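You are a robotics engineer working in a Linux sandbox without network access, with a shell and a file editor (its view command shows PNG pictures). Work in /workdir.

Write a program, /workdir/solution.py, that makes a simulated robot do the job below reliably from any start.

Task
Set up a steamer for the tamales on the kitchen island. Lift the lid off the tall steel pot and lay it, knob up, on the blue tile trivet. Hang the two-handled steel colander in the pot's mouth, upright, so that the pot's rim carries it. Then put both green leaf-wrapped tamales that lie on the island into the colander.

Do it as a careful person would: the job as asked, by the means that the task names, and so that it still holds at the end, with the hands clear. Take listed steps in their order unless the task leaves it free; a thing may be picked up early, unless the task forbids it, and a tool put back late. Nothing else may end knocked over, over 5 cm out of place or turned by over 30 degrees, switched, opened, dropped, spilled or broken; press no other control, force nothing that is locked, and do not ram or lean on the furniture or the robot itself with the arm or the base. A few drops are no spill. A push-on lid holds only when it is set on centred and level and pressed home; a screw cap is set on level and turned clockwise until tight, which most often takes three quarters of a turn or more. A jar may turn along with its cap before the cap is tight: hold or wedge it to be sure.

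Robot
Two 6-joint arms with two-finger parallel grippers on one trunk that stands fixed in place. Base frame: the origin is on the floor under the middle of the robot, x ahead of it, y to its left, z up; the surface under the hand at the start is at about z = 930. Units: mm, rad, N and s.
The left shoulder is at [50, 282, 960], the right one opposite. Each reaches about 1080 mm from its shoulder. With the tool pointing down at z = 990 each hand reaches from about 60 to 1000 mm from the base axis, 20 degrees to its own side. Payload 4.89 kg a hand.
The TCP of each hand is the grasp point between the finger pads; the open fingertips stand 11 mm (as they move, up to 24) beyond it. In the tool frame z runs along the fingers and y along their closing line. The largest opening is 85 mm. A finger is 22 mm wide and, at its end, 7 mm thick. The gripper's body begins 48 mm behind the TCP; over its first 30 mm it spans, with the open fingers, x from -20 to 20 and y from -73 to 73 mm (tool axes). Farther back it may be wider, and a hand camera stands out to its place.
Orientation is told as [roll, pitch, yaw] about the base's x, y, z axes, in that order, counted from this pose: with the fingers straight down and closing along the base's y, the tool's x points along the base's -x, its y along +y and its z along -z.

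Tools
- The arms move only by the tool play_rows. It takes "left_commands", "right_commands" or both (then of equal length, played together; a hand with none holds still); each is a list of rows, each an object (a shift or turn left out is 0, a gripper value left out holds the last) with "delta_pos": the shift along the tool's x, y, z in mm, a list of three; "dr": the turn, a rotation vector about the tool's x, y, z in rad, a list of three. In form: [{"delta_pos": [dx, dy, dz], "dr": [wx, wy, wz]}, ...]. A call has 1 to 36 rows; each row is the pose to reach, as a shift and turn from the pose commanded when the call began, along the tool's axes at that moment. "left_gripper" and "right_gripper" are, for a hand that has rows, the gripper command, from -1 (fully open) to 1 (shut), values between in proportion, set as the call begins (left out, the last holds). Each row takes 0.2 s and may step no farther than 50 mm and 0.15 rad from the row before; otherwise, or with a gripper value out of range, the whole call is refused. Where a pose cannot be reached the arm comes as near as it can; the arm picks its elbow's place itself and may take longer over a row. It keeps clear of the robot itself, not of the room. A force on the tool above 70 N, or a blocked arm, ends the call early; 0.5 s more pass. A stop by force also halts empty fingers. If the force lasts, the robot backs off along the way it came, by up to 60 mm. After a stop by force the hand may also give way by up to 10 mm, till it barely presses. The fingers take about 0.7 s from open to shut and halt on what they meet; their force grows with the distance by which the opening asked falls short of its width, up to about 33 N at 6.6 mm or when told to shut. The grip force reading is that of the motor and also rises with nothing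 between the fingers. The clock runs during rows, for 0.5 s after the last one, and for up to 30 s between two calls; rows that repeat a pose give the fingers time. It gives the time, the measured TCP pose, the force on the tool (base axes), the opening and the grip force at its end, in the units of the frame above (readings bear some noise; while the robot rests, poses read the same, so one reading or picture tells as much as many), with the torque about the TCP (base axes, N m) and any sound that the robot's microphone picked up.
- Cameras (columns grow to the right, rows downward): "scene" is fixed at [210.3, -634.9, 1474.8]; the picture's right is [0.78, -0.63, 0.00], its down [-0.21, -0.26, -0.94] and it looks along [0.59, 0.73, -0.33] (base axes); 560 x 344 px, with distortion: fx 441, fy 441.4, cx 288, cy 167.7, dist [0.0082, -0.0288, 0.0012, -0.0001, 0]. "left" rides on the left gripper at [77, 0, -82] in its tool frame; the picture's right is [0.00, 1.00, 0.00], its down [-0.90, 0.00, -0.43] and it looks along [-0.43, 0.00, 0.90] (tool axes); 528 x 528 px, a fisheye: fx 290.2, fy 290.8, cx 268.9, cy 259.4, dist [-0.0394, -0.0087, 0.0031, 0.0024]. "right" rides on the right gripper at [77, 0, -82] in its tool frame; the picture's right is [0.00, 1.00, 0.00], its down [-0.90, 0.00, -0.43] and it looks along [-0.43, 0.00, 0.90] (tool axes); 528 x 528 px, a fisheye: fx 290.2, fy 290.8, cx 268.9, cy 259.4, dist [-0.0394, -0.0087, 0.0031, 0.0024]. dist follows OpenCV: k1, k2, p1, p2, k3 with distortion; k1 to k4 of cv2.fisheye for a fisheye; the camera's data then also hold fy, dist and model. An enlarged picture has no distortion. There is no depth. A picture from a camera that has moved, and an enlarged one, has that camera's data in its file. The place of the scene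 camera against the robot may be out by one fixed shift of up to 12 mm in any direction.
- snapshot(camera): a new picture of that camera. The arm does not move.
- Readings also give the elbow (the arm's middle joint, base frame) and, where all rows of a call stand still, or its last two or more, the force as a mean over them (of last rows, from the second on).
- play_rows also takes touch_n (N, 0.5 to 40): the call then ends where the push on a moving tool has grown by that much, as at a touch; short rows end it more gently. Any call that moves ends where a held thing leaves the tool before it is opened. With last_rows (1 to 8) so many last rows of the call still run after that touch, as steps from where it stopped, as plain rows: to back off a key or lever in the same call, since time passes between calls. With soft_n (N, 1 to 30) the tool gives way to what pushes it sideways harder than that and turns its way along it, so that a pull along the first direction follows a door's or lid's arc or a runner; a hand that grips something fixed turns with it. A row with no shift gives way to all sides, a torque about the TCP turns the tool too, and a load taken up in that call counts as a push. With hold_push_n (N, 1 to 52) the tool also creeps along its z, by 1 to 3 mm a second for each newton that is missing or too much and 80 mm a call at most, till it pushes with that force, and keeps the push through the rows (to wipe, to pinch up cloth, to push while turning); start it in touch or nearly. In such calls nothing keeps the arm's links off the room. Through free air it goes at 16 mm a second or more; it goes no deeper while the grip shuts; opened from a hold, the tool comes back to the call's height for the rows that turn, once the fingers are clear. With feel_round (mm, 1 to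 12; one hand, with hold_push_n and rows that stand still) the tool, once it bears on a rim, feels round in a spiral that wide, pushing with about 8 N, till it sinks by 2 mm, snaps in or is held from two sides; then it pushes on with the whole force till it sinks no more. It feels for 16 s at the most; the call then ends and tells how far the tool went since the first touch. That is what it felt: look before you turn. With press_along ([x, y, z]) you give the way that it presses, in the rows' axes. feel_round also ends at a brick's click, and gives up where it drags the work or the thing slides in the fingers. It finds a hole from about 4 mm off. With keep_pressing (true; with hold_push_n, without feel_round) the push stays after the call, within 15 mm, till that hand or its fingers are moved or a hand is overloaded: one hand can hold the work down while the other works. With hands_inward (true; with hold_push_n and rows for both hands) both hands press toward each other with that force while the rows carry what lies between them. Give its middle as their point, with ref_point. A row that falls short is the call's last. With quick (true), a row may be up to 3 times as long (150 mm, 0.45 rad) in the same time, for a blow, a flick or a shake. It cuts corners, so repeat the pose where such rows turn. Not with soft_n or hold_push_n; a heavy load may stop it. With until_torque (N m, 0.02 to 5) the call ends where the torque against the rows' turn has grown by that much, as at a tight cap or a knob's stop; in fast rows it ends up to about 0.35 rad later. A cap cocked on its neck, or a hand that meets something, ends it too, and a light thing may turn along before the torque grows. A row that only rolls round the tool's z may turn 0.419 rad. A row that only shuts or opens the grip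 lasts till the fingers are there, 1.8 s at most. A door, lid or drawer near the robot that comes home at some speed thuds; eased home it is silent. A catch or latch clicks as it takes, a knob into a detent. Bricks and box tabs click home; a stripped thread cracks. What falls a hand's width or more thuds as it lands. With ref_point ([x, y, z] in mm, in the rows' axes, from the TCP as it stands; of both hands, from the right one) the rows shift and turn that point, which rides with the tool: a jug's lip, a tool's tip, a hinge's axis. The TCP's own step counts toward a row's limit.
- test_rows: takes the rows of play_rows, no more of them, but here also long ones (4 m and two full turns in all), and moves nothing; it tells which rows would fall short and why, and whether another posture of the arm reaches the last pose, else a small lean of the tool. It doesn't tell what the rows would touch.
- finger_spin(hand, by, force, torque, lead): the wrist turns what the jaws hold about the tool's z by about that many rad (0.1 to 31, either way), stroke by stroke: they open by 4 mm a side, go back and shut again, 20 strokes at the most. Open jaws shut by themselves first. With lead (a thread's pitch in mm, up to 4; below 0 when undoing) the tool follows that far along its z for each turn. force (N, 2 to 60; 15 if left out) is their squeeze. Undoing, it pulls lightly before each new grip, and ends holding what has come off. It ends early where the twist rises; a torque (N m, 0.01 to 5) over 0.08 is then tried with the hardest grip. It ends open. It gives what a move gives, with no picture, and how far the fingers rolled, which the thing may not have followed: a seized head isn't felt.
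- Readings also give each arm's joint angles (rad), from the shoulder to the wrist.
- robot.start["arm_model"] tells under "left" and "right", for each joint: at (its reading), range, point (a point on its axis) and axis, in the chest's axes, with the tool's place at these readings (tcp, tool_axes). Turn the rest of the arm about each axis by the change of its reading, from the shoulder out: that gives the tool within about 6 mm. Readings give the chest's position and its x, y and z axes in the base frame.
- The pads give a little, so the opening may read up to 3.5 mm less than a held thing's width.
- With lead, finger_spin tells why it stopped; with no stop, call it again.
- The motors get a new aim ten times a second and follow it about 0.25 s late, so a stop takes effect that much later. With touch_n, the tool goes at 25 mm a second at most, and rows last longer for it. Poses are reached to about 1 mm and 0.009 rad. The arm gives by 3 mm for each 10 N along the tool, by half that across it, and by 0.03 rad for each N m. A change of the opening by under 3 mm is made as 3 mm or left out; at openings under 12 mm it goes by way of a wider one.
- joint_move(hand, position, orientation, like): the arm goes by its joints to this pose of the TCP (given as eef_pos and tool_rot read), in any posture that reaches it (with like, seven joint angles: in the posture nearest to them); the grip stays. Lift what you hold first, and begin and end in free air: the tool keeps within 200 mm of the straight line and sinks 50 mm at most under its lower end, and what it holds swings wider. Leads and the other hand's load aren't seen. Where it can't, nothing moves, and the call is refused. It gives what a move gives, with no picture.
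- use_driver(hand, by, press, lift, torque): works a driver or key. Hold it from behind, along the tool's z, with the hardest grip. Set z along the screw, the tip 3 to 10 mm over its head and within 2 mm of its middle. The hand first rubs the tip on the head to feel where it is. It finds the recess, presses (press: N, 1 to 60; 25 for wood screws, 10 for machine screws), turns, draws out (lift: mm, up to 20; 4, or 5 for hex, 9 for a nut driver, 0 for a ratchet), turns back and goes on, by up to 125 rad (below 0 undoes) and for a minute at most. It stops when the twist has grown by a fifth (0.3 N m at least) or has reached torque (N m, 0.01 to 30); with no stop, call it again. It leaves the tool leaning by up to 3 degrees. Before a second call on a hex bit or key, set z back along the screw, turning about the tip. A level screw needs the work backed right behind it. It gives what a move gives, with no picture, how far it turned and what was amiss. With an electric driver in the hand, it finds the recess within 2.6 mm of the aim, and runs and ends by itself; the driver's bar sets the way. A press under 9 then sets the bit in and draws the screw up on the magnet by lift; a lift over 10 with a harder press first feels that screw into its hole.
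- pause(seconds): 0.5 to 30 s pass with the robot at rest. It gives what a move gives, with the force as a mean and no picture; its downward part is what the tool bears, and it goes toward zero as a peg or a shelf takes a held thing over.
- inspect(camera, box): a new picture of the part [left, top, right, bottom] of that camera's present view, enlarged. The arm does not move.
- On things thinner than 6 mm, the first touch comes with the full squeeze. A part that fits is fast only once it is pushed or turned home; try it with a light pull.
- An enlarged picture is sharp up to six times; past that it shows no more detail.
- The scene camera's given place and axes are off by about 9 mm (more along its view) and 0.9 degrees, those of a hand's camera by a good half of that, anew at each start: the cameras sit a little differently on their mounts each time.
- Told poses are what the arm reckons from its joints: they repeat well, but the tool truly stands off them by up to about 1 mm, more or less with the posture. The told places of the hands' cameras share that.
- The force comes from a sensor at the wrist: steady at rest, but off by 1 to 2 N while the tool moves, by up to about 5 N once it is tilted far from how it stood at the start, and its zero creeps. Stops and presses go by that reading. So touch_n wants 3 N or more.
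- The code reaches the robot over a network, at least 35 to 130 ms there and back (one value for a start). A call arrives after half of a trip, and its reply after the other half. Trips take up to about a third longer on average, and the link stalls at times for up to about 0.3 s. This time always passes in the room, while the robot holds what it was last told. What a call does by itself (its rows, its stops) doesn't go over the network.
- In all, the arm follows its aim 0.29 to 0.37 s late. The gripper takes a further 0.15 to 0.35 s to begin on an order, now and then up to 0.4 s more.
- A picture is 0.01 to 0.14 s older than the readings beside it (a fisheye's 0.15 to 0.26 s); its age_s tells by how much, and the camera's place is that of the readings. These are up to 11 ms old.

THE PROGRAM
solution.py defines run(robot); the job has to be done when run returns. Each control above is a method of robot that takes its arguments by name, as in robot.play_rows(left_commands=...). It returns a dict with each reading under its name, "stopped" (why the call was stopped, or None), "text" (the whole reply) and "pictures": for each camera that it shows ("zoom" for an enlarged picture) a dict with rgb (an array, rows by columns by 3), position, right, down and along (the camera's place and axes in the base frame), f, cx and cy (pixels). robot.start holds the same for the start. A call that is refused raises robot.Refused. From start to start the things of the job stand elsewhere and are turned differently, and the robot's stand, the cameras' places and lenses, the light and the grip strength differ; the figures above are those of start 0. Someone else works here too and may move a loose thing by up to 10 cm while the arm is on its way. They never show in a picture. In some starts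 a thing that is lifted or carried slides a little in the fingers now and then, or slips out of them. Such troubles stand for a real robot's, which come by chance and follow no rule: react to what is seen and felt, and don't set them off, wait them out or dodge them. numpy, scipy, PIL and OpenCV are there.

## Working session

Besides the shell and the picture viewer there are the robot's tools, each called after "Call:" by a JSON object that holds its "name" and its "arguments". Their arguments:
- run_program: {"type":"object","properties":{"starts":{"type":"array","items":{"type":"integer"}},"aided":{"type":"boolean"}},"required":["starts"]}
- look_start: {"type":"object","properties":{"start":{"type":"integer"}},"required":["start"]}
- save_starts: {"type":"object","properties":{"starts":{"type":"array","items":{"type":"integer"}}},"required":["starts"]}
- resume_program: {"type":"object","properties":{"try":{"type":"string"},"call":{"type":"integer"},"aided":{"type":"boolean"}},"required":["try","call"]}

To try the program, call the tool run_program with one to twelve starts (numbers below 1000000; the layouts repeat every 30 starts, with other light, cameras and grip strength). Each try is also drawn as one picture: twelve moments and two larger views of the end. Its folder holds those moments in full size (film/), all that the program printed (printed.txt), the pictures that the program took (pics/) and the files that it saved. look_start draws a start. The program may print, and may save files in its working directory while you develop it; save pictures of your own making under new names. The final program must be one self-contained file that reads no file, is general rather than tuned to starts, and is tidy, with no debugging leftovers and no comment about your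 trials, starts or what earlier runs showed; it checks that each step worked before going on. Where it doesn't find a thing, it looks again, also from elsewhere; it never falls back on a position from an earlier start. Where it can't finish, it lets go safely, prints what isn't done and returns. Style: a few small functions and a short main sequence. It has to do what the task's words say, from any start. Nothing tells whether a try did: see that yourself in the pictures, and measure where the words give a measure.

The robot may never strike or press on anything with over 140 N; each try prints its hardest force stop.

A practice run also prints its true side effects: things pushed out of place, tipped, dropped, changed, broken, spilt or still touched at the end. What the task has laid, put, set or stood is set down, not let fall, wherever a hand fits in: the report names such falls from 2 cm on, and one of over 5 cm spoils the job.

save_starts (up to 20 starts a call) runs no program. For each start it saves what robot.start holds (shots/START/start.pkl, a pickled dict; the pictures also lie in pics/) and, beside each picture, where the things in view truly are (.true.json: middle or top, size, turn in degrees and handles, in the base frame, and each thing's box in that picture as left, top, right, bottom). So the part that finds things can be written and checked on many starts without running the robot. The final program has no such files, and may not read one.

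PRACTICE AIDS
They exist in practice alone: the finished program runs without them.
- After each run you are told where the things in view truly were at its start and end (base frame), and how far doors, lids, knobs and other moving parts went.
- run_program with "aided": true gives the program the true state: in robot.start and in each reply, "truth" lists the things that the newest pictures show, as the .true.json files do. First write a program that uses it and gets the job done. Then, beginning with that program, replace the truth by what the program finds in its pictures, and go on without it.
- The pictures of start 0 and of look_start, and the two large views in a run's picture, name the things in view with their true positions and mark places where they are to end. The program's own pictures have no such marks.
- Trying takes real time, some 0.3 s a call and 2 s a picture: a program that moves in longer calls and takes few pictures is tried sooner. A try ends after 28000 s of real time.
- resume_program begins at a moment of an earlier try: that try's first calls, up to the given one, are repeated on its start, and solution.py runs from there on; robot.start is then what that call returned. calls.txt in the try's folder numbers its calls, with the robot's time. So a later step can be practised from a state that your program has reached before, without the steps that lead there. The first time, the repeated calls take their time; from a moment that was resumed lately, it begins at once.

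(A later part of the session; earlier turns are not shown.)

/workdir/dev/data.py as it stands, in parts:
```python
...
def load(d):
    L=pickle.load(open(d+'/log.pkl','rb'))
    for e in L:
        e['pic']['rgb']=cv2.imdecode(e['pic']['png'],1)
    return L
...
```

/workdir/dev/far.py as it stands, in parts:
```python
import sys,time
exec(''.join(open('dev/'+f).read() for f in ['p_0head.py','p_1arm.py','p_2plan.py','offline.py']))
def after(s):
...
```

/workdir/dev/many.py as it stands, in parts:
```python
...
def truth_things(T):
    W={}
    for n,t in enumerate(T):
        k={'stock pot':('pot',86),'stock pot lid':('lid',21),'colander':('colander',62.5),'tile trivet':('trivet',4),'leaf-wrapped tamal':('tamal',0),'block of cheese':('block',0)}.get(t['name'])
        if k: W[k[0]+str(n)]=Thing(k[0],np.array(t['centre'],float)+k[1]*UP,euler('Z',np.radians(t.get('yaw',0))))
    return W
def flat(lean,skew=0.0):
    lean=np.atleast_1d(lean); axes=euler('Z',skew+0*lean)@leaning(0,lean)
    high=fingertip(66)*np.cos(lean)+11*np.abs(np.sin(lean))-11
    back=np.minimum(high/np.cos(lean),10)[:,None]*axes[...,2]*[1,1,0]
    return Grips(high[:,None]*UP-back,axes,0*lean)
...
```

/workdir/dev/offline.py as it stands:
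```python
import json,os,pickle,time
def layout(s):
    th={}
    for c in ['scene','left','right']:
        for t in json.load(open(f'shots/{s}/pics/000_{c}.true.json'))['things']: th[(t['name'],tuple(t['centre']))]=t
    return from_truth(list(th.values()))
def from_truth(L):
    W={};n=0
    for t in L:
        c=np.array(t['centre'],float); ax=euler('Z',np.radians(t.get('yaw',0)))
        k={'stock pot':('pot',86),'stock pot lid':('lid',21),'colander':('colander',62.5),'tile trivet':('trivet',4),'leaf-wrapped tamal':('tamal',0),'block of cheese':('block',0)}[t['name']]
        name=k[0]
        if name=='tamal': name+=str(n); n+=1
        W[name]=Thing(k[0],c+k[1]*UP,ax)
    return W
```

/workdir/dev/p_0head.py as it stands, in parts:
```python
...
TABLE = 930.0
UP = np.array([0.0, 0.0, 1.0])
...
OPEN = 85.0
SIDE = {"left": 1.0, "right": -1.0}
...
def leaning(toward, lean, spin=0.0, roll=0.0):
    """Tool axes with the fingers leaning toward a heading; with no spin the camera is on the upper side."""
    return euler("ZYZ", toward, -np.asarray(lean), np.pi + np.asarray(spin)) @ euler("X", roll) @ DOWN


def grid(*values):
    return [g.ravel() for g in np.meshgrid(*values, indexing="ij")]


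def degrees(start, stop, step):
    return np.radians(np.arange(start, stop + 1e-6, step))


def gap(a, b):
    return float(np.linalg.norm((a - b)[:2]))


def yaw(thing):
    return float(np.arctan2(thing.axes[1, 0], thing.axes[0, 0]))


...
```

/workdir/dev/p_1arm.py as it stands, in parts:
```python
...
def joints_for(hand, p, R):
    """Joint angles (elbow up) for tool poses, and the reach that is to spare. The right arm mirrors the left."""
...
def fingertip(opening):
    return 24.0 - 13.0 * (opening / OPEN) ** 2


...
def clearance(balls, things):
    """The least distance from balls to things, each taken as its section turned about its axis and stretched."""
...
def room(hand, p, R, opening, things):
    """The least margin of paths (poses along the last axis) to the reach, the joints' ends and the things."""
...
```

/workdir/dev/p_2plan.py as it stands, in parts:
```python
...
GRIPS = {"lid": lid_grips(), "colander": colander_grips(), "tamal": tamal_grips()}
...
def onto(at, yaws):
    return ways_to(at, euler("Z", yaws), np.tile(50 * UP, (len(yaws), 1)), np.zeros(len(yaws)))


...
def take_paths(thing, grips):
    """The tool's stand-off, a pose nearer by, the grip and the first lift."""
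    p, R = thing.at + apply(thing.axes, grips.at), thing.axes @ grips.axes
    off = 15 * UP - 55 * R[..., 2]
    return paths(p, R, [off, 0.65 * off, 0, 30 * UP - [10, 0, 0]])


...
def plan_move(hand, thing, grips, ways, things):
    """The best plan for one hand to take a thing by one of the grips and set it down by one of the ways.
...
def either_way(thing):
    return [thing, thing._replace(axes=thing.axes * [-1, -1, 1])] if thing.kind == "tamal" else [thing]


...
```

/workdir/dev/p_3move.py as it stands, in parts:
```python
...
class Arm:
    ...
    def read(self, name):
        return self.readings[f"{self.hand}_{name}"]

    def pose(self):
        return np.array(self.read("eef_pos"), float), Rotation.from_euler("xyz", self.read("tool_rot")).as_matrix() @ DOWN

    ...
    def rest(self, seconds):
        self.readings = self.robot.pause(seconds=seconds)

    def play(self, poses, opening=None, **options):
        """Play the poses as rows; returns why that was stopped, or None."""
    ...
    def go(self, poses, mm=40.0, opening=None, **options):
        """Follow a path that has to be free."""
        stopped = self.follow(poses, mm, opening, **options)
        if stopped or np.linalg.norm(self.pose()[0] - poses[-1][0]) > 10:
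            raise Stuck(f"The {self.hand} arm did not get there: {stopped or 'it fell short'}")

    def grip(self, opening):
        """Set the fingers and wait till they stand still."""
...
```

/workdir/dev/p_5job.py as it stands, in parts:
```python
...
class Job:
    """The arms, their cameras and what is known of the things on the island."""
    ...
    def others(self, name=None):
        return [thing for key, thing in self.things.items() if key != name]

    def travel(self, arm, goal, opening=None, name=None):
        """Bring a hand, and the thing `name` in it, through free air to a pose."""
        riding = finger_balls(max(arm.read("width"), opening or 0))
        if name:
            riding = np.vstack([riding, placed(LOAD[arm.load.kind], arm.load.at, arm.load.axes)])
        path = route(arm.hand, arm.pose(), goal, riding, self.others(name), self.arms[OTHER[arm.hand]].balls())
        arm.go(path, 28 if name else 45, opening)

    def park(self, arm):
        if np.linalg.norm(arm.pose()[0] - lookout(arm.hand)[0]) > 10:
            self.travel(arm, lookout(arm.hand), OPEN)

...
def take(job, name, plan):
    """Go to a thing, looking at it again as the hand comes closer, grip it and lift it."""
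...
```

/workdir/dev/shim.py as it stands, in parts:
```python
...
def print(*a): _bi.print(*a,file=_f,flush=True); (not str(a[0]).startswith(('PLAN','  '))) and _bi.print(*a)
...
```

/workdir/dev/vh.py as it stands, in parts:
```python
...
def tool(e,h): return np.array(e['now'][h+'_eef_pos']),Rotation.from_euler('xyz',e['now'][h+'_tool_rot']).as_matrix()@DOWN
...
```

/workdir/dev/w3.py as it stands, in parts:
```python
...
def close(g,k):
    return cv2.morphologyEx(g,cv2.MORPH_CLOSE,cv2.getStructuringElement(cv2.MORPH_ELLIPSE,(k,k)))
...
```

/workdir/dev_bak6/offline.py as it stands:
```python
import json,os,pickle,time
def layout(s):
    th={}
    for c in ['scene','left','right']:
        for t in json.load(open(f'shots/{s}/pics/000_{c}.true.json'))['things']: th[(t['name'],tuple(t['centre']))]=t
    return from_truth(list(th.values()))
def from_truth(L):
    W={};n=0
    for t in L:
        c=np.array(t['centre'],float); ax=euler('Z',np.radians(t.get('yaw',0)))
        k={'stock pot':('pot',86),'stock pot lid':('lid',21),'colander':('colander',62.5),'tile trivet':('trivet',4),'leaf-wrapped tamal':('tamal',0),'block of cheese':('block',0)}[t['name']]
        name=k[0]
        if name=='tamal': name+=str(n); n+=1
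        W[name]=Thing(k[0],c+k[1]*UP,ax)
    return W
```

```bash
cd /workdir; cat dev/many.py dev/mk_many.sh dev/manyshow.py; cat > dev/g1.py <<'E'
exec(open('dev/vh.py').read())
for d in sorted(glob.glob('runs/'+sys.argv[1])):
    C=pickle.load(open(d+'/calls.pkl','rb'))
    for i,c in enumerate(C):
        h=c['hand']
        if h and abs((c['kw'].get(h+'_gripper') or 9)-(1-2*63.7/85))<1e-6 and C[i-1]['kw'].get(h+'_gripper')==-1:
            p,R=tool(c,h); p0,_=tool(C[i-1],h); n=c['now']
            lean=np.arccos(-R[2,2]); roll=np.arcsin(R[2,1])
            tip=lambda p,w:p[2]-fingertip(w)*np.cos(lean)-11*abs(R[2,0])-(w/2+7)*abs(np.sin(roll))-930
            print(d[5:],c['n'],h[0],f"lean {np.degrees(lean):.0f} roll {np.degrees(roll):.0f} open tip {tip(p0,85):.1f} fz {C[i-1]['now'][h+'_wrist_force'][2]:.1f} (ref {C[i-4]['now'][h+'_wrist_force'][2]:.1f}) shut tip low {tip(p0,66):.1f} end {tip(p,66):.1f} w {n[h+'_width']} F {n[h+'_finger_force']} fz {n[h+'_wrist_force'][2]}")
E
python3 dev/g1.py '05[12]_*'
```

```text
import pickle, os
def truth_things(T):
    W={}
    for n,t in enumerate(T):
        k={'stock pot':('pot',86),'stock pot lid':('lid',21),'colander':('colander',62.5),'tile trivet':('trivet',4),'leaf-wrapped tamal':('tamal',0),'block of cheese':('block',0)}.get(t['name'])
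        if k: W[k[0]+str(n)]=Thing(k[0],np.array(t['centre'],float)+k[1]*UP,euler('Z',np.radians(t.get('yaw',0))))
    return W
def flat(lean,skew=0.0):
    lean=np.atleast_1d(lean); axes=euler('Z',skew+0*lean)@leaning(0,lean)
    high=fingertip(66)*np.cos(lean)+11*np.abs(np.sin(lean))-11
    back=np.minimum(high/np.cos(lean),10)[:,None]*axes[...,2]*[1,1,0]
    return Grips(high[:,None]*UP-back,axes,0*lean)
def run(robot):
    job=Job(robot); job.things=truth_things(robot.start['truth']); LOG=[]
    for arm in job.arms.values(): job.park(arm)
    T=robot.snapshot(camera='scene')['truth']; job.things=truth_things(T)
    rng=np.random.default_rng(int.from_bytes(os.urandom(4),'little'))
    def now(arm,th):
        t=min((t for t in truth_things(arm.readings['truth']).values() if t.kind=='tamal'),key=lambda t:gap(t.at,th.at),default=th)
        return t if t.axes[:,0]@th.axes[:,0]>0 else either_way(t)[1]
    for name in sorted((k for k in job.things if 'tamal' in k),key=lambda k:job.things[k].at[0])[:NT]:
      for again in range(2):
        th=job.things[name]; L=degrees(2,56,6); G=flat(L); G=G._replace(cost=10*np.abs(L-rng.choice(LEANS)*np.pi/180))
        plan=max((plan_move(h,e,G,onto(th.at,yaw(e)+np.array([0.0])),job.others(name)) for h in SIDE for e in either_way(th)),key=lambda p:p.score)
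        if not plan.put: break
        arm=job.arms[plan.hand]; th=plan.thing
        try: job.travel(arm,plan.take[0],OPEN)
        except Stuck as e: break
        if gap(now(arm,th).at,th.at)>5: job.things[name]=now(arm,th); job.park(arm); continue
        lean=np.arccos(-plan.take[1][1][2,2]); ext=22/np.cos(lean)+25*np.tan(lean)
        def rd(s): return dict(w=arm.read('width'),f=arm.read('finger_force'),s=s,t=arm.readings['clock'],F=arm.read('wrist_force'))
        contact,events=69.3,0
        try:
          for k in range(N):
            proc=str(rng.choice(PROCS)); t=now(arm,th)
            if gap(t.at,th.at)>35 or events>=EV: break
            sgn=1 if (np.cross(th.axes[:,0],t.axes[:,0])[2]<0) else -1
            p,R=(x[0] for x in take_paths(t,flat(lean,sgn*np.arctan(5/ext)*(proc=='D')))); p,R=p[1],R[1]
            back=-np.sign((t.at-th.at)@R[:,1]+1e-3)*R[:,1]
            p=p+(4.5 if proc=='O' else rng.uniform(0,1))*back
            ask=contact-5.5
            arm.go([(p,R)],12); seq=[rd(None)]; P=arm.pose()
            exec(CODE[proc],globals(),dict(arm=arm,P=P,p=P[0],R=P[1],ask=ask,contact=contact,S=(S:=[]),back=back))
            seq.append(rd(next((s for s in S if s),None))); seq.append(rd(arm.play([arm.pose()])))
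            w,f=seq[2]['w'],seq[2]['f']; est=w+f/2.5
            bad=bool(seq[1]['s']) or bool(seq[2]['s']) or abs(seq[1]['w']-w)>1.2 or est<contact-1.8
            LOG.append(dict(name=name,hand=plan.hand,k=k,lean=np.degrees(lean),proc=proc,seq=seq,bad=bad,contact=contact,events=events,ask=arm.asked))
            arm.play([arm.pose()],OPEN)
            if bad:
                events+=1; arm.play([arm.pose()]*5); t=now(arm,th)
                p,R=(x[0] for x in take_paths(t,flat(lean))); arm.go([(p[1],R[1])],12)
                for a in np.arange(contact-1.5,45,-1.5):
                    arm.play([arm.pose()],float(a)); w,f=arm.read('width'),arm.read('finger_force'); arm.play([arm.pose()],OPEN)
                    if f>1.6: contact=w+f/2.5; break
          arm.go([plan.take[0]],25); job.park(arm)
        except Stuck as e: print(e); pickle.dump(LOG,open('many.pkl','wb')); return
        break
    pickle.dump(LOG,open('many.pkl','wb'))
CODE=dict(
A="S.append(arm.play([P],ask))",
D="S.append(arm.play([P],ask))",
O="S.append(arm.play([P],ask))",
M="S.append(arm.play([P],contact-1.4)); S.append(arm.play([arm.pose()],contact-3.95))",
P="S.append(arm.play([P],contact+2.5)); S.append(arm.play([arm.pose()],ask))",
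C="S.append(arm.play([(p-7*UP,R)])); p,R=arm.pose(); S.append(arm.play([(p+z*UP,R) for z in [0,0,0,.7,1.4,2.1,2.8,3.5,4.2,4.9,5.6,7]],ask))",
Q="S.append(arm.play([(p+z*UP,R) for z in [0,0,1,2.5,4,5.5,7,8.5]],ask)); p,R=arm.pose(); S.append(arm.play([(p-5*UP,R)]))",
H="S.append(arm.play([P]*8,ask,soft_n=10))",
)
def press(dz,wait,rate): return f"S.append(arm.play([(p-{dz}*UP,R)])); p,R=arm.pose(); S.append(arm.play([(p+max(k-{wait},0)*{rate}*UP,R) for k in range(1,int({wait}+{dz}/{rate})+1)],ask))"
CODE.update(C=press(7,3,.7),E=press(9,1,1.0),F=press(10,0,1.5))
cd /workdir/dev; (cat p_0head.py p_1arm.py p_2plan.py p_3move.py; sed -n '1,/def snap/p' p_5job.py | head -n -1; echo "$1"; cat many.py) > ../solution.py; python3 -m py_compile ../solution.py
import pickle,glob,sys,numpy as np,collections
T=collections.defaultdict(lambda:[0,0,0,0])
for d in sorted(sum((glob.glob('runs/'+p) for p in sys.argv[1:]),[])):
    f=glob.glob(d+'/**/many.pkl',recursive=True)
    if not f: continue
    L=pickle.load(open(f[0],'rb'))
    for name in dict.fromkeys(x['name'] for x in L):
        S=[x for x in L if x['name']==name]; a=S[0]
        for x in S: i=2*(x['events']>0); T[x['proc']][i]+=x['bad']; T[x['proc']][i+1]+=1
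        print(d[14:],a['hand'][0],f"L{a['lean']:.0f}",' '.join(f"{x['proc']}{x['seq'][2]['f']:.0f}"+(f"!({x['contact']:.0f})" if x['bad'] else '') for x in S))
print('fresh bad/n, dented bad/n',dict(T))
051_start33 99 r lean 8 roll -0 open tip 1.1 fz -0.3 (ref 0.2) shut tip low -4.0 end 2.6 w 65.1 F 7.7 fz -2.2
051_start33 130 l lean 20 roll 0 open tip 0.5 fz -0.1 (ref -0.3) shut tip low -4.4 end 2.9 w 64.8 F 9.9 fz -2.8
051_start33 162 l lean 26 roll 0 open tip 6.4 fz -0.6 (ref -0.4) shut tip low 1.7 end 4.4 w 69.7 F 2.4 fz -0.6
051_start34 81 l lean 14 roll -0 open tip 0.4 fz 0.0 (ref 0.2) shut tip low -4.5 end 2.9 w 65.3 F 8.8 fz -1.9
051_start34 196 r lean 10 roll -0 open tip 1.2 fz 0.1 (ref 0.1) shut tip low -3.8 end 1.9 w 65.6 F 8.8 fz -2.1
051_start34 225 l lean 26 roll 0 open tip 2.2 fz 0.5 (ref -0.3) shut tip low -2.4 end 4.3 w 65.6 F 8.8 fz -2.6
051_start35 83 l lean 20 roll 0 open tip -0.3 fz 0.6 (ref 1.2) shut tip low -5.1 end 1.3 w 65.9 F 6.6 fz -0.9
051_start35 115 r lean 20 roll -0 open tip 0.3 fz 0.6 (ref 0.3) shut tip low -4.5 end 1.3 w 65.9 F 6.9 fz -1.4
051_start37 100 r lean 56 roll 0 open tip 1.0 fz 4.3 (ref 1.5) shut tip low -1.9 end 4.2 w 66.3 F 10.1 fz 6.3
051_start37 130 l lean 20 roll 0 open tip 0.6 fz 1.8 (ref 2.1) shut tip low -4.2 end 2.5 w 66.0 F 6.7 fz -0.4
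051_start37 161 l lean 20 roll -0 open tip 0.3 fz 0.8 (ref 0.3) shut tip low -4.6 end 2.4 w 66.0 F 7.9 fz -1.5
051_start39 82 l lean 26 roll 0 open tip 0.9 fz -1.5 (ref -1.4) shut tip low -3.7 end 2.5 w 65.9 F 9.1 fz -3.8
051_start39 126 r lean 8 roll 0 open tip 0.7 fz 0.4 (ref 0.9) shut tip low -4.4 end 2.3 w 65.9 F 7.3 fz -1.7
051_start39 156 l lean 20 roll 0 open tip 2.3 fz -1.1 (ref -1.4) shut tip low -2.5 end 3.7 w 66.2 F 8.0 fz -3.5
051_start39 181 l lean 32 roll 0 open tip 0.1 fz -2.0 (ref -2.1) shut tip low -4.3 end 1.8 w 65.9 F 8.3 fz -3.9
051_start43 96 l lean 20 roll 0 open tip 0.4 fz 1.2 (ref 0.2) shut tip low -4.4 end 1.7 w 65.6 F 7.5 fz -2.0
051_start43 129 l lean 20 roll 0 open tip 0.4 fz 0.0 (ref 0.0) shut tip low -4.4 end 1.8 w 66.0 F 8.3 fz -1.3
051_start61 83 r lean 20 roll 0 open tip 0.8 fz 0.4 (ref 0.6) shut tip low -4.1 end 1.8 w 65.2 F 8.3 fz -1.7
051_start61 113 l lean 14 roll 0 open tip 0.0 fz 5.8 (ref 1.2) shut tip low -5.0 end 1.6 w 65.9 F 10.9 fz 8.3
051_start61 138 r lean 26 roll 0 open tip -0.1 fz -0.7 (ref -1.0) shut tip low -4.7 end 2.2 w 67.2 F 17.1 fz -2.6
051_start61 160 l lean 26 roll 0 open tip 0.1 fz -0.2 (ref -0.3) shut tip low -4.5 end 2.0 w 65.7 F 8.4 fz -2.5
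051_start61 184 r lean 32 roll 0 open tip 0.5 fz -1.0 (ref -1.2) shut tip low -3.8 end 2.1 w 66.8 F 13.1 fz -2.6
051_start61 214 l lean 26 roll -0 open tip 0.1 fz 0.7 (ref 0.3) shut tip low -4.5 end 2.0 w 66.4 F 12.8 fz -1.5
051_start61 246 l lean 32 roll 0 open tip 1.8 fz 1.1 (ref 1.2) shut tip low -2.6 end 3.8 w 65.7 F 7.6 fz -0.5
051_start63 84 l lean 20 roll 0 open tip -0.0 fz 0.6 (ref 0.5) shut tip low -4.8 end 1.8 w 65.5 F 9.4 fz -1.6
051_start63 116 r lean 32 roll 0 open tip 0.1 fz -1.0 (ref -0.8) shut tip low -4.2 end 2.5 w 65.5 F 9.8 fz -3.4
052_start19 82 l lean 26 roll 0 open tip 1.1 fz 0.9 (ref 0.6) shut tip low -3.6 end 3.0 w 66.4 F 7.1 fz -1.9
052_start19 114 r lean 14 roll -0 open tip 0.9 fz -0.6 (ref -0.4) shut tip low -4.1 end 1.4 w 66.4 F 5.7 fz -2.5
052_start19 143 l lean 32 roll 0 open tip -0.2 fz 0.5 (ref 1.1) shut tip low -4.5 end 1.9 w 66.4 F 7.2 fz -1.7
052_start30 81 l lean 26 roll 0 open tip 0.8 fz 0.6 (ref 0.2) shut tip low -3.8 end 3.1 w 66.1 F 6.5 fz -2.3
052_start30 127 r lean 38 roll 0 open tip -0.3 fz 2.2 (ref 1.8) shut tip low -4.4 end 2.3 w 66.1 F 6.7 fz -0.8
052_start30 156 l lean 26 roll 0 open tip -0.2 fz 0.8 (ref 0.7) shut tip low -4.9 end 2.4 w 66.1 F 6.8 fz -1.4
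052_start33 84 l lean 20 roll 0 open tip 0.3 fz -0.4 (ref 0.1) shut tip low -4.5 end 3.3 w 63.7 F 0.0 fz -0.9
052_start33 120 r lean 8 roll 0 open tip 1.0 fz 0.1 (ref 0.3) shut tip low -4.1 end 2.3 w 65.1 F 9.1 fz -0.1
052_start33 151 l lean 20 roll -0 open tip 1.1 fz -0.2 (ref -0.1) shut tip low -3.8 end 2.6 w 61.3 F 0.0 fz -0.6
052_start33 198 r lean 26 roll 0 open tip 0.5 fz 0.0 (ref -0.5) shut tip low -4.1 end 3.9 w 64.8 F 0.1 fz -0.5
052_start33 236 l lean 20 roll 0 open tip 0.6 fz -0.1 (ref -0.1) shut tip low -4.2 end 2.6 w 63.7 F 0.0 fz -0.8
052_start33 270 l lean 20 roll 0 open tip 1.4 fz 0.2 (ref -0.3) shut tip low -3.4 end 2.3 w 61.3 F 0.6 fz 0.8
052_start33 309 l lean 26 roll 0 open tip 0.3 fz 0.0 (ref 0.4) shut tip low -4.3 end 1.6 w 65.6 F 9.3 fz -2.0
052_start34 81 l lean 14 roll 1 open tip 0.0 fz 0.0 (ref -0.1) shut tip low -4.9 end 1.7 w 65.3 F 9.6 fz -2.1
052_start34 112 r lean 10 roll 0 open tip 1.3 fz 0.1 (ref 0.1) shut tip low -3.8 end 2.0 w 65.6 F 10.8 fz -1.6
052_start34 141 l lean 26 roll 0 open tip 0.2 fz 0.3 (ref 0.1) shut tip low -4.4 end 2.5 w 65.6 F 8.0 fz -1.9
052_start37 81 l lean 20 roll -0 open tip 1.0 fz 2.3 (ref 2.1) shut tip low -3.8 end 2.9 w 66.0 F 7.7 fz 0.6
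052_start37 112 r lean 56 roll -0 open tip 1.2 fz 6.8 (ref 1.9) shut tip low -1.7 end 4.0 w 66.3 F 9.7 fz 6.1
052_start37 143 l lean 20 roll -0 open tip 0.7 fz 1.2 (ref 1.4) shut tip low -4.1 end 1.8 w 66.0 F 8.0 fz -1.2
052_start45 83 l lean 20 roll -0 open tip -0.1 fz -0.4 (ref -0.5) shut tip low -4.9 end 2.3 w 66.9 F 10.1 fz -2.6
052_start45 115 r lean 38 roll 0 open tip 1.1 fz 1.1 (ref -1.4) shut tip low -3.0 end 2.4 w 65.6 F 8.0 fz 0.8
052_start5 154 l lean 14 roll -0 open tip 0.8 fz 0.3 (ref 0.2) shut tip low -4.2 end 2.1 w 65.1 F 7.4 fz -1.8
052_start5 186 r lean 20 roll 0 open tip 0.9 fz -0.2 (ref 0.5) shut tip low -4.0 end 1.8 w 65.5 F 7.5 fz -1.6
052_start7 81 l lean 20 roll 0 open tip 1.4 fz 0.1 (ref -0.2) shut tip low -3.4 end 2.5 w 66.0 F 7.0 fz -1.8
052_start7 112 r lean 50 roll -0 open tip -0.0 fz 1.9 (ref 0.3) shut tip low -3.3 end 1.9 w 68.3 F 15.6 fz -1.8
052_start7 141 l lean 20 roll -0 open tip 0.0 fz 0.1 (ref 0.2) shut tip low -4.8 end 1.3 w 66.0 F 7.1 fz -1.2
```

```bash
cd /workdir
cat > dev/mk.sh <<'E'
cd /workdir/dev; (cat p_0head.py p_1arm.py p_2plan.py p_3move.py; sed -n '1,/def snap/p' p_5job.py | head -n -1; sed -n '1,/^def run/p' many.py | head -n -1; echo "$2"; cat $1) > ../solution.py; python3 -m py_compile ../solution.py
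E
cat > dev/x1.py <<'E'
def run(robot):
    job=Job(robot); job.things=truth_things(robot.start['truth']); f=open('x.txt','w')
    for arm in job.arms.values(): job.park(arm)
    job.things=truth_things(robot.snapshot(camera='scene')['truth'])
    name=[k for k in job.things if 'lid' in k][0]; th=job.things[name]
    plan=plan_move('left',th,GRIPS['lid'],onto(th.at,np.array([0.0])),job.others(name)); arm=job.arms['left']
    job.travel(arm,plan.take[0],75.0); arm.go([plan.take[2]],8)
    def series(ask,rows,n=5):
        p,R=arm.pose(); t0=arm.readings['clock']; out=[]
        s=arm.play([(p+[0.3*(k%2==0),0,0],R) for k in range(rows)],ask)
        for k in range(n):
            out.append(f"{arm.readings['clock']-t0:.1f}:{arm.read('width'):.1f}/{arm.read('finger_force'):.0f}/{arm.read('wrist_force')[2]:.0f}")
            arm.rest(0.5)
        return ' '.join(out)+(' STOP' if s else '')
    arm.grip(0.0); print('shut',arm.read('width'),arm.read('finger_force'),file=f)
    P=arm.pose()
    for ask in [38,37.5,37,36.5,36,35.5,35,34.5,34,33.5,33,32.5,32,31,30,29]:
        arm.play([P]*3,55.0); print('knob',ask,series(ask,1),file=f)
    arm.play([P]*3,75.0); arm.go([plan.take[0]],15); job.park(arm)
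    R=leaning(0.0,np.radians(20)); z0=930+fingertip(66)*np.cos(0.349)+11*np.sin(0.349)
    spots=np.stack(grid(np.arange(540, 720, 20.0), np.arange(200, 440, 20.0), TABLE + 20, 0.0), -1)
    at=spots[np.argmax(clearance(spots[:, None], job.others()))][:3]
    job.travel(arm,(np.r_[at[:2],z0+50],R),OPEN)
    for d in [-3,1,2,3,4,5,6,8,10]:
        for rows in (1,2,3):
            arm.play([(np.r_[at[:2],z0+8],R)]*2,OPEN); arm.go([(np.r_[at[:2],z0-d],R)],8); fz=arm.read('wrist_force')[2]
            print('table',d,fz,series(63.7,rows),file=f)
    arm.play([(np.r_[at[:2],z0+30],R)]*2,OPEN); f.close()
E
bash dev/mk.sh x1.py
```

```text
(no output)
```

Call:
{"name": "run_program", "arguments": {"starts": [33], "aided": true}}

```text
start 33: the program crashed; ended at 178 s after 127 calls; force stops 1, the hardest at 82 N; side effects: cheese is still touched; picture: runs/053_start33/film.png
truly, at the start (base frame, mm): stock pot lid middle [889.0, 80.0, 1123.0], turned 86.0 degrees; tile trivet middle [889.0, 361.0, 934.0], turned -23.0 degrees; colander middle [487.0, 78.0, 992.0], turned -70.0 degrees; stock pot middle [889.0, 80.0, 1016.0], turned 86.0 degrees; leaf-wrapped tamal middle [473.0, -198.0, 944.0], turned -166.0 degrees; leaf-wrapped tamal middle [808.0, -157.0, 944.0], turned -87.0 degrees
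truly, at the end (base frame, mm): stock pot lid middle [890.0, 82.0, 1123.0], turned 87.0 degrees; tile trivet middle [889.0, 361.0, 934.0], turned -23.0 degrees; colander middle [487.0, 78.0, 992.0], turned -70.0 degrees; stock pot middle [889.0, 80.0, 1016.0], turned 86.0 degrees; leaf-wrapped tamal middle [473.0, -198.0, 944.0], turned -166.0 degrees; leaf-wrapped tamal middle [808.0, -157.0, 944.0], turned -87.0 degrees; block of cheese middle [530.0, 397.0, 950.0]
Traceback (most recent call last):
  File "solution.py", line 601, in run
    arm.play([(np.r_[at[:2],z0+8],R)]*2,OPEN); arm.go([(np.r_[at[:2],z0-d],R)],8); fz=arm.read('wrist_force')[2]
                                               ~~~~~~^^^^^^^^^^^^^^^^^^^^^^^^^^^^
  File "solution.py", line 486, in go
    raise Stuck(f"The {self.hand} arm did not get there: {stopped or 'it fell short'}")
<run_path>.Stuck: The left arm did not get there: stopped in row 4 (left hand): the force on the tool passed its limit at 82 N (the readings are from after the stop); the commanded pose is now the measured one
```

```bash
cd /workdir; cat runs/053_start33/x.txt
```

```text
shut 36.5 43.0
knob 38 1.4:38.3/0/0 2.4:38.3/0/1 3.5:38.3/0/1 4.5:38.3/0/0 5.6:38.3/0/1
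knob 37.5 1.3:37.3/0/-1 2.4:37.3/0/-1 3.4:37.3/0/-1 4.5:37.3/0/0 5.5:37.3/0/-1
knob 37 1.4:37.3/0/-1 2.4:37.3/0/-1 3.5:37.3/0/-0 4.5:37.3/1/2 5.6:37.3/0/-1
knob 36.5 1.3:36.5/0/-1 2.4:36.5/0/-2 3.4:36.5/0/-2 4.5:36.5/0/-2 5.5:36.5/0/-1
knob 36 1.4:36.5/0/-1 2.4:36.5/0/-2 3.5:36.5/0/-2 4.5:36.5/0/-2 5.6:36.5/0/-1
knob 35.5 1.3:36.5/4/-1 2.4:36.5/3/-1 3.4:36.5/3/-1 4.5:36.5/4/-1 5.5:36.5/3/-1
knob 35 1.5:36.5/20/-1 2.6:36.5/21/-1 3.7:36.5/20/-2 4.7:36.5/21/-2 5.8:36.5/21/-2
knob 34.5 1.5:36.5/21/-1 2.6:36.5/21/-1 3.6:36.5/20/-1 4.7:36.5/20/-1 5.7:36.5/20/-1
knob 34 1.4:36.5/16/-1 2.4:36.5/16/-1 3.5:36.5/17/-2 4.5:36.5/17/-1 5.6:36.5/17/-1
knob 33.5 1.5:36.5/17/1 2.6:36.5/16/1 3.6:36.5/17/2 4.7:36.5/16/2 5.7:36.5/17/2
knob 33 1.6:36.5/20/-1 2.6:36.5/20/-1 3.7:36.5/21/-1 4.7:36.5/20/-1 5.8:36.5/21/-1
knob 32.5 1.3:36.5/25/-1 2.4:36.5/24/-1 3.4:36.5/24/-1 4.5:36.5/24/-1 5.5:36.5/25/-1
knob 32 2.0:36.5/25/-1 3.1:36.5/24/-1 4.1:36.5/25/-1 5.2:36.5/24/-1 6.3:36.5/25/-1
knob 31 1.6:36.5/33/-1 2.6:36.5/32/-1 3.7:36.5/33/-1 4.7:36.5/33/-1 5.8:36.5/32/-1
knob 30 1.9:36.5/42/-1 3.0:36.5/41/-1 4.0:36.5/41/-1 5.1:36.5/42/-1 6.1:36.5/41/-0
knob 29 2.2:36.5/42/-1 3.3:36.5/41/-1 4.3:36.5/41/-1 5.4:36.5/42/-1 6.5:36.5/41/-0
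```

```bash
cd /workdir
python3 - <<'E'
s=open('dev/x1.py').read()
i=s.index("    name=[k"); j=s.index("    def series")
s=s[:i]+"    arm=job.arms['right']\n"+s[j:]
i=s.index("    arm.grip(0.0)"); j=s.index("    R=leaning")
s=s[:i]+s[j:]
i=s.index("    spots="); 
s=s[:s.index("    R=leaning")]+'''    at=np.array([640.0,-310.0])
    for lean in (8,26,50):
      L=np.radians(lean); R=leaning(0.0,L); z0=930+fingertip(66)*np.cos(L)+11*np.sin(L)
      job.travel(arm,(np.r_[at[:2],z0+50],R),OPEN)
      for d in [-3,1,2,3,4,5,6,8]:
        for rows in (1,3):
            arm.play([(np.r_[at[:2],z0+8],R)]*2,OPEN); arm.go([(np.r_[at[:2],z0-d],R)],8); fz=arm.read('wrist_force')[2]
            print('table',lean,d,fz,series(63.7,rows,3),file=f,flush=True)
      arm.play([(np.r_[at[:2],z0+30],R)]*2,OPEN)
'''
open('dev/x1.py','w').write(s)
E
bash dev/mk.sh x1.py
```

```text
(no output)
```

Call:
{"name": "run_program", "arguments": {"starts": [33], "aided": true}}

```text
start 33: the program crashed; ended at 11 s after 3 calls; force stops 0; side effects: none; picture: runs/054_start33/film.png
truly, at the start (base frame, mm): stock pot lid middle [889.0, 80.0, 1123.0], turned 86.0 degrees; tile trivet middle [889.0, 361.0, 934.0], turned -23.0 degrees; colander middle [487.0, 78.0, 992.0], turned -70.0 degrees; stock pot middle [889.0, 80.0, 1016.0], turned 86.0 degrees; leaf-wrapped tamal middle [473.0, -198.0, 944.0], turned -166.0 degrees; leaf-wrapped tamal middle [808.0, -157.0, 944.0], turned -87.0 degrees
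truly, at the end (base frame, mm): stock pot lid middle [889.0, 80.0, 1123.0], turned 86.0 degrees; tile trivet middle [889.0, 361.0, 934.0], turned -23.0 degrees; colander middle [487.0, 78.0, 992.0], turned -70.0 degrees; stock pot middle [889.0, 80.0, 1016.0], turned 86.0 degrees; leaf-wrapped tamal middle [473.0, -198.0, 944.0], turned -166.0 degrees; leaf-wrapped tamal middle [808.0, -157.0, 944.0], turned -87.0 degrees
Traceback (most recent call last):
  File "solution.py", line 591, in run
    job.travel(arm,(np.r_[at[:2],z0+50],R),OPEN)
    ~~~~~~~~~~^^^^^^^^^^^^^^^^^^^^^^^^^^^^^^^^^^
  File "solution.py", line 556, in travel
    path = route(arm.hand, arm.pose(), goal, riding, self.others(name), self.arms[OTHER[arm.hand]].balls())
  File "solution.py", line 418, in route
    raise Stuck(f"no free way for the {hand} arm")
<run_path>.Stuck: no free way for the right arm
```

```bash
cd /workdir; cat runs/054_start33/x.txt
```

```text
(no output)
```

```bash
cd /workdir; python3 - <<'E'
s=open('dev/x1.py').read()
s=s.replace("R=leaning(0.0,L); z0=930+fingertip(66)*np.cos(L)+11*np.sin(L)","z0=930+fingertip(66)*np.cos(L)+11*np.sin(L); R=leaning(0.6,L)")
open('dev/x1.py','w').write(s)
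exec(''.join(open('dev/'+f).read() for f in ['p_0head.py','p_1arm.py','p_2plan.py','offline.py']))
W=layout(3)
for lean in (8,26,50):
    L=np.radians(lean); R=leaning(0.6,L)
    print(room('right',np.array([[[640,-310,1000.],[640,-310,945]]]),np.array([[R,R]]),85,list(W.values())),joints_for('right',np.array([640,-310,1000.]),R))
E
bash dev/mk.sh x1.py
```

```text
[55.31876481] (array([-0.07848872,  0.19210523,  1.76698075,  2.06806662,  1.48333744,
        2.46787735]), np.float64(298.02132563917564))
[48.91558324] (array([-0.17274812,  0.10344286,  1.99741228,  2.4368296 ,  1.2597769 ,
        2.42200572]), np.float64(373.81452992735825))
[19.56122083] (array([-0.3067172 ,  0.13143305,  2.2532847 ,  3.01823686,  0.92322867,
        2.45400776]), np.float64(464.67755212508337))
```

Call:
{"name": "run_program", "arguments": {"starts": [33], "aided": true}}

```text
start 33: the program ran to its end; ended at 388 s after 297 calls; force stops 0; side effects: none; picture: runs/055_start33/film.png
truly, at the start (base frame, mm): stock pot lid middle [889.0, 80.0, 1123.0], turned 86.0 degrees; tile trivet middle [889.0, 361.0, 934.0], turned -23.0 degrees; colander middle [487.0, 78.0, 992.0], turned -70.0 degrees; stock pot middle [889.0, 80.0, 1016.0], turned 86.0 degrees; leaf-wrapped tamal middle [473.0, -198.0, 944.0], turned -166.0 degrees; leaf-wrapped tamal middle [808.0, -157.0, 944.0], turned -87.0 degrees
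truly, at the end (base frame, mm): stock pot lid middle [889.0, 80.0, 1123.0], turned 86.0 degrees; tile trivet middle [889.0, 361.0, 934.0], turned -23.0 degrees; colander middle [487.0, 78.0, 992.0], turned -70.0 degrees; stock pot middle [889.0, 80.0, 1016.0], turned 86.0 degrees; leaf-wrapped tamal middle [473.0, -198.0, 944.0], turned -166.0 degrees; leaf-wrapped tamal middle [808.0, -157.0, 944.0], turned -87.0 degrees
```

```bash
cd /workdir; cat runs/055_start33/x.txt
```

```text
table 8 -3 -0.5 1.5:64.0/0/-0 2.6:64.0/0/-1 3.6:64.0/0/-1
table 8 -3 -0.2 1.8:64.0/0/0 2.8:64.0/0/-0 3.9:64.0/0/-0
table 8 1 -0.6 1.7:60.8/2/7 2.8:60.8/2/7 3.9:60.8/2/7
table 8 1 0.0 2.0:64.0/1/5 3.0:64.0/1/5 4.1:64.0/1/5
table 8 2 -0.4 1.4:64.8/2/9 2.4:64.8/2/9 3.5:64.8/3/8
table 8 2 -0.5 1.9:64.8/2/6 3.0:64.8/2/6 4.0:64.8/2/6
table 8 3 -0.2 1.7:63.7/4/13 2.8:63.7/5/13 3.8:63.7/4/13
table 8 3 -0.2 1.8:61.3/0/2 2.9:64.8/0/1 3.9:64.8/0/1 STOP
table 8 4 0.2 1.6:62.1/6/14 2.6:62.1/5/14 3.7:62.1/6/14
table 8 4 -0.2 1.9:62.1/5/15 3.0:62.1/4/14 4.1:62.1/5/14
table 8 5 0.6 1.7:62.9/6/16 2.8:62.9/7/16 3.8:62.9/7/16
table 8 5 -0.1 2.1:62.9/6/15 3.1:62.9/6/15 4.2:62.9/6/15
table 8 6 1.9 2.0:63.7/0/-1 3.1:63.7/0/-1 4.1:63.7/0/-1 STOP
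table 8 6 1.3 2.2:63.7/8/17 3.2:63.7/7/17 4.3:63.7/7/17
table 8 8 5.9 1.9:63.2/10/22 3.0:63.2/10/22 4.0:63.2/10/22
table 8 8 4.3 1.8:62.1/0/1 2.9:61.3/0/3 3.9:64.5/0/0 STOP
table 26 -3 -0.1 1.5:64.5/0/-0 2.6:64.5/0/-0 3.6:64.5/0/-0
table 26 -3 -0.7 1.7:64.5/0/-0 2.8:64.5/0/-0 3.9:64.5/0/-0
table 26 1 -1.3 2.6:54.8/3/12 3.7:64.5/1/7 4.7:64.5/2/7
table 26 1 -0.5 1.9:64.8/1/5 3.0:64.8/1/5 4.1:64.8/2/5
table 26 2 -0.3 1.3:61.6/3/9 2.4:61.6/3/9 3.4:61.6/3/9
table 26 2 -0.3 2.2:62.1/4/10 3.2:62.1/4/10 4.3:62.1/4/10
table 26 3 -0.5 2.2:64.8/0/-1 3.3:64.8/0/-1 4.3:64.8/0/-1 STOP
table 26 3 -0.3 1.9:61.3/0/2 3.0:64.8/1/0 4.1:64.8/0/0 STOP
table 26 4 0.0 1.7:62.4/4/13 2.9:62.4/5/12 4.0:62.4/4/12
table 26 4 -0.4 1.9:62.1/4/12 3.0:62.1/4/12 4.1:62.1/4/12
table 26 5 2.9 1.9:65.1/0/-1 3.0:63.7/0/1 4.1:63.7/0/1 STOP
table 26 5 2.9 2.1:62.9/6/17 3.2:62.9/7/18 4.2:62.9/6/17
table 26 6 2.8 1.5:63.2/8/18 2.5:63.2/7/18 3.6:63.2/8/18
table 26 6 3.3 2.2:60.5/0/2 3.3:64.5/0/0 4.3:64.5/0/0 STOP
table 26 8 7.3 2.6:63.2/6/19 3.7:63.2/7/20 4.7:63.2/7/20
table 26 8 5.2 2.9:63.7/6/19 3.9:63.7/7/19 5.0:63.7/6/19
table 50 -3 -1.1 1.4:64.5/0/-1 2.4:64.5/0/-1 3.5:64.5/0/-1
table 50 -3 -1.1 1.7:64.5/0/-1 2.8:64.5/0/-1 3.9:64.5/0/-1
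table 50 1 -1.0 1.3:64.8/2/6 2.4:64.8/1/6 3.4:64.8/2/6
table 50 1 -0.8 2.1:64.8/1/5 3.2:64.8/1/5 4.2:64.8/2/5
table 50 2 -1.1 2.1:64.8/0/-1 3.1:64.0/0/-1 4.2:64.0/0/-2 STOP
table 50 2 -0.9 1.7:64.8/2/9 2.8:64.8/2/9 3.8:64.8/2/9
table 50 3 -1.0 1.7:61.6/3/11 2.8:61.6/2/11 3.8:61.6/3/11
table 50 3 -0.7 1.8:62.4/4/11 2.8:62.4/4/11 3.9:62.4/4/12
table 50 4 0.1 2.1:61.3/1/1 3.2:64.5/0/1 4.2:64.5/0/1 STOP
table 50 4 -0.5 2.1:62.1/0/1 3.2:61.3/0/2 4.2:64.5/0/1 STOP
table 50 5 4.7 1.7:62.4/5/16 2.8:62.4/5/16 3.9:62.4/6/16
table 50 5 3.6 2.3:62.4/6/16 3.4:62.4/6/16 4.4:62.4/6/17
table 50 6 4.6 1.7:63.2/7/17 2.8:63.2/6/17 3.9:63.2/7/17
table 50 6 7.9 2.3:62.9/8/19 3.3:62.9/8/19 4.4:62.9/7/19
table 50 8 11.2 2.6:63.2/0/19 3.7:62.4/6/22 4.7:62.4/6/22
table 50 8 11.7 2.1:62.1/9/22 3.2:62.1/10/22 4.2:62.1/9/22
```

```bash
cd /workdir
cat > dev/x2.py <<'E'
def flat0(lean):
    G=flat(lean); return G._replace(at=G.at-3*UP)
def run(robot):
    job=Job(robot); job.things=truth_things(robot.start['truth']); f=open('x.txt','w')
    for arm in job.arms.values(): job.park(arm)
    job.things={}
    for c in ('scene','left','right'):
        for k,t in truth_things(robot.snapshot(camera=c)['truth']).items():
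            if all(t.kind!=o.kind or gap(t.at,o.at)>20 for o in job.things.values()): job.things[k+c]=t
    robot.snapshot(camera='scene')
    rng=np.random.default_rng(int.from_bytes(os.urandom(4),'little'))
    def now(arm,th):
        t=min((t for t in truth_things(arm.readings['truth']).values() if t.kind=='tamal'),key=lambda t:gap(t.at,th.at),default=th)
        return t if t.axes[:,0]@th.axes[:,0]>0 else either_way(t)[1]
    for name in sorted((k for k in job.things if 'tamal' in k),key=lambda k:job.things[k].at[0]):
      for again in range(2):
        th=job.things[name]; L=degrees(2,44,6); G=flat0(L); G=G._replace(cost=10*np.abs(L-rng.choice([8,20,26,32])*np.pi/180))
        plan=max((plan_move(h,e,G,onto(th.at,yaw(e)+np.array([0.0])),job.others(name)) for h in SIDE for e in either_way(th)),key=lambda p:p.score)
        if not plan.put: break
        arm=job.arms[plan.hand]; th=plan.thing
        try: job.travel(arm,plan.take[0],OPEN)
        except Stuck as e: break
        arm.rest(2); robot.snapshot(camera=plan.hand); arm.rest(0.5)
        if gap(now(arm,th).at,th.at)>5: job.things[name]=now(arm,th); job.park(arm); continue
        lean=np.arccos(-plan.take[1][1][2,2]); shift=0; events=0
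        try:
          for k,(proc,ask,d) in enumerate(SCHEDULE(rng)):
            t=now(arm,th); ask-=shift
            if gap(t.at,th.at)>35 or events>=EV: break
            p,R=(x[0] for x in take_paths(t,flat0(lean))); p,R=p[2],R[2]
            p=p+rng.uniform(0,2)*-np.sign((t.at-th.at)@R[:,1]+1e-3)*R[:,1]
            arm.go([(p-d*UP,R)],12,OPEN); S=[]; seq=[]
            def play(rises,o=None):
                S.append(arm.play([(p+z*UP,R) for z in rises],o)); seq.append((arm.read('width'),arm.read('finger_force'),arm.read('wrist_force')[2],bool(S[-1])))
            if proc=='S': play([-d]*10,ask); play(np.linspace(-d,3,8))
            if proc=='C': play(np.r_[-d,-d,np.linspace(-d,3,11)],ask)
            if proc=='L': play(np.r_[-d,-d,np.linspace(-d,3,21)],ask)
            if proc=='A': play([3]*8,ask)
            play([3]*2)
            bad=any(S) or min(s[0] for s in seq)<ask+0.35 or seq[-1][1]<4
            print(name[:6],plan.hand[0],f'{np.degrees(lean):.0f}',k,proc,f'{ask:.1f}',d,events,int(bad),' '.join(f'{w-ask:.1f}/{F:.0f}/{z:.0f}'+'!'*s for w,F,z,s in seq),file=f,flush=True)
            if bad:
                events+=1; arm.play([arm.pose()]*8); arm.play([arm.pose()]*4,OPEN); t=now(arm,th)
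                p,R=(x[0] for x in take_paths(t,flat0(lean))); arm.go([(p[2]+4*UP,R[2])],12)
                if events>=EV: break
                for a in np.arange(67.8-shift,45,-1.5):
                    arm.play([arm.pose()],float(a)); w,F=arm.read('width'),arm.read('finger_force'); arm.play([arm.pose()],OPEN)
                    if F>1.6: shift=69.3-(w+F/2.2); break
            else: arm.play([arm.pose()],OPEN)
          arm.go([plan.take[0]],25,OPEN); job.park(arm)
        except Stuck as e: print(e); return
        break
E
bash dev/mk.sh x2.py "EV=2
def SCHEDULE(rng): return [('S',a,int(rng.choice([3,4,5,6,7]))) for a in np.linspace(63,60.5,16)]"
```

```text
(no output)
```

Call:
{"name": "run_program", "arguments": {"starts": [33,63,34,44], "aided": true}}

```text
start 33: the program ran to its end; ended at 188 s after 92 calls; force stops 0; side effects: tamal broken; picture: runs/056_start33/film.png
truly, at the start (base frame, mm): stock pot lid middle [889.0, 80.0, 1123.0], turned 86.0 degrees; tile trivet middle [889.0, 361.0, 934.0], turned -23.0 degrees; colander middle [487.0, 78.0, 992.0], turned -70.0 degrees; stock pot middle [889.0, 80.0, 1016.0], turned 86.0 degrees; leaf-wrapped tamal middle [473.0, -198.0, 944.0], turned -166.0 degrees; leaf-wrapped tamal middle [808.0, -157.0, 944.0], turned -87.0 degrees
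truly, at the end (base frame, mm): stock pot lid middle [889.0, 80.0, 1123.0], turned 86.0 degrees; tile trivet middle [889.0, 361.0, 934.0], turned -23.0 degrees; colander middle [487.0, 78.0, 992.0], turned -70.0 degrees; stock pot middle [889.0, 80.0, 1016.0], turned 86.0 degrees; leaf-wrapped tamal middle [482.0, -197.0, 944.0], turned -166.0 degrees; leaf-wrapped tamal middle [808.0, -157.0, 944.0], turned -87.0 degrees
The left arm did not get there: it fell short

start 63: the program ran to its end; ended at 338 s after 179 calls; force stops 0; side effects: none; picture: runs/056_start63/film.png
truly, at the start (base frame, mm): stock pot lid middle [889.0, 80.0, 1123.0], turned 86.0 degrees; tile trivet middle [889.0, 361.0, 934.0], turned -23.0 degrees; colander middle [487.0, 78.0, 992.0], turned -70.0 degrees; stock pot middle [889.0, 80.0, 1016.0], turned 86.0 degrees; leaf-wrapped tamal middle [473.0, -198.0, 944.0], turned -166.0 degrees; leaf-wrapped tamal middle [808.0, -157.0, 944.0], turned -87.0 degrees
truly, at the end (base frame, mm): stock pot lid middle [889.0, 80.0, 1123.0], turned 86.0 degrees; tile trivet middle [889.0, 361.0, 934.0], turned -23.0 degrees; colander middle [487.0, 78.0, 992.0], turned -70.0 degrees; stock pot middle [889.0, 80.0, 1016.0], turned 86.0 degrees; leaf-wrapped tamal middle [502.0, -191.0, 944.0], turned -167.0 degrees; leaf-wrapped tamal middle [809.0, -155.0, 944.0], turned -87.0 degrees
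The right arm did not get there: it fell short

start 34: the program ran to its end; ended at 115 s after 63 calls; force stops 2, the hardest at 76 N; side effects: none; picture: runs/056_start34/film.png
truly, at the start (base frame, mm): stock pot lid middle [916.0, 86.0, 1123.0], turned 172.0 degrees; tile trivet middle [937.0, 350.0, 934.0], turned -111.0 degrees; colander middle [573.0, 45.0, 992.0], turned 176.0 degrees; stock pot middle [916.0, 86.0, 1016.0], turned 172.0 degrees; leaf-wrapped tamal middle [493.0, -282.0, 944.0], turned 56.0 degrees; leaf-wrapped tamal middle [936.0, -262.0, 944.0], turned 1.0 degrees
truly, at the end (base frame, mm): stock pot lid middle [916.0, 86.0, 1123.0], turned 172.0 degrees; tile trivet middle [937.0, 350.0, 934.0], turned -111.0 degrees; colander middle [573.0, 45.0, 992.0], turned 176.0 degrees; stock pot middle [916.0, 86.0, 1016.0], turned 172.0 degrees; leaf-wrapped tamal middle [496.0, -275.0, 944.0], turned 56.0 degrees; leaf-wrapped tamal middle [936.0, -262.0, 944.0], turned 1.0 degrees

start 44: the program ran to its end; ended at 190 s after 100 calls; force stops 1, the hardest at 74 N; side effects: none; picture: runs/056_start44/film.png
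truly, at the start (base frame, mm): stock pot lid middle [906.0, 41.0, 1123.0], turned 175.0 degrees; tile trivet middle [827.0, 385.0, 934.0], turned 51.0 degrees; colander middle [511.0, 20.0, 992.0], turned 90.0 degrees; stock pot middle [906.0, 41.0, 1016.0], turned 175.0 degrees; leaf-wrapped tamal middle [646.0, -232.0, 944.0], turned 139.0 degrees; leaf-wrapped tamal middle [1018.0, -167.0, 944.0], turned -57.0 degrees
truly, at the end (base frame, mm): stock pot lid middle [906.0, 41.0, 1123.0], turned 175.0 degrees; tile trivet middle [827.0, 385.0, 934.0], turned 51.0 degrees; colander middle [511.0, 20.0, 992.0], turned 90.0 degrees; stock pot middle [906.0, 41.0, 1016.0], turned 175.0 degrees; leaf-wrapped tamal middle [640.0, -228.0, 944.0], turned 140.0 degrees; leaf-wrapped tamal middle [1018.0, -167.0, 944.0], turned -57.0 degrees
```

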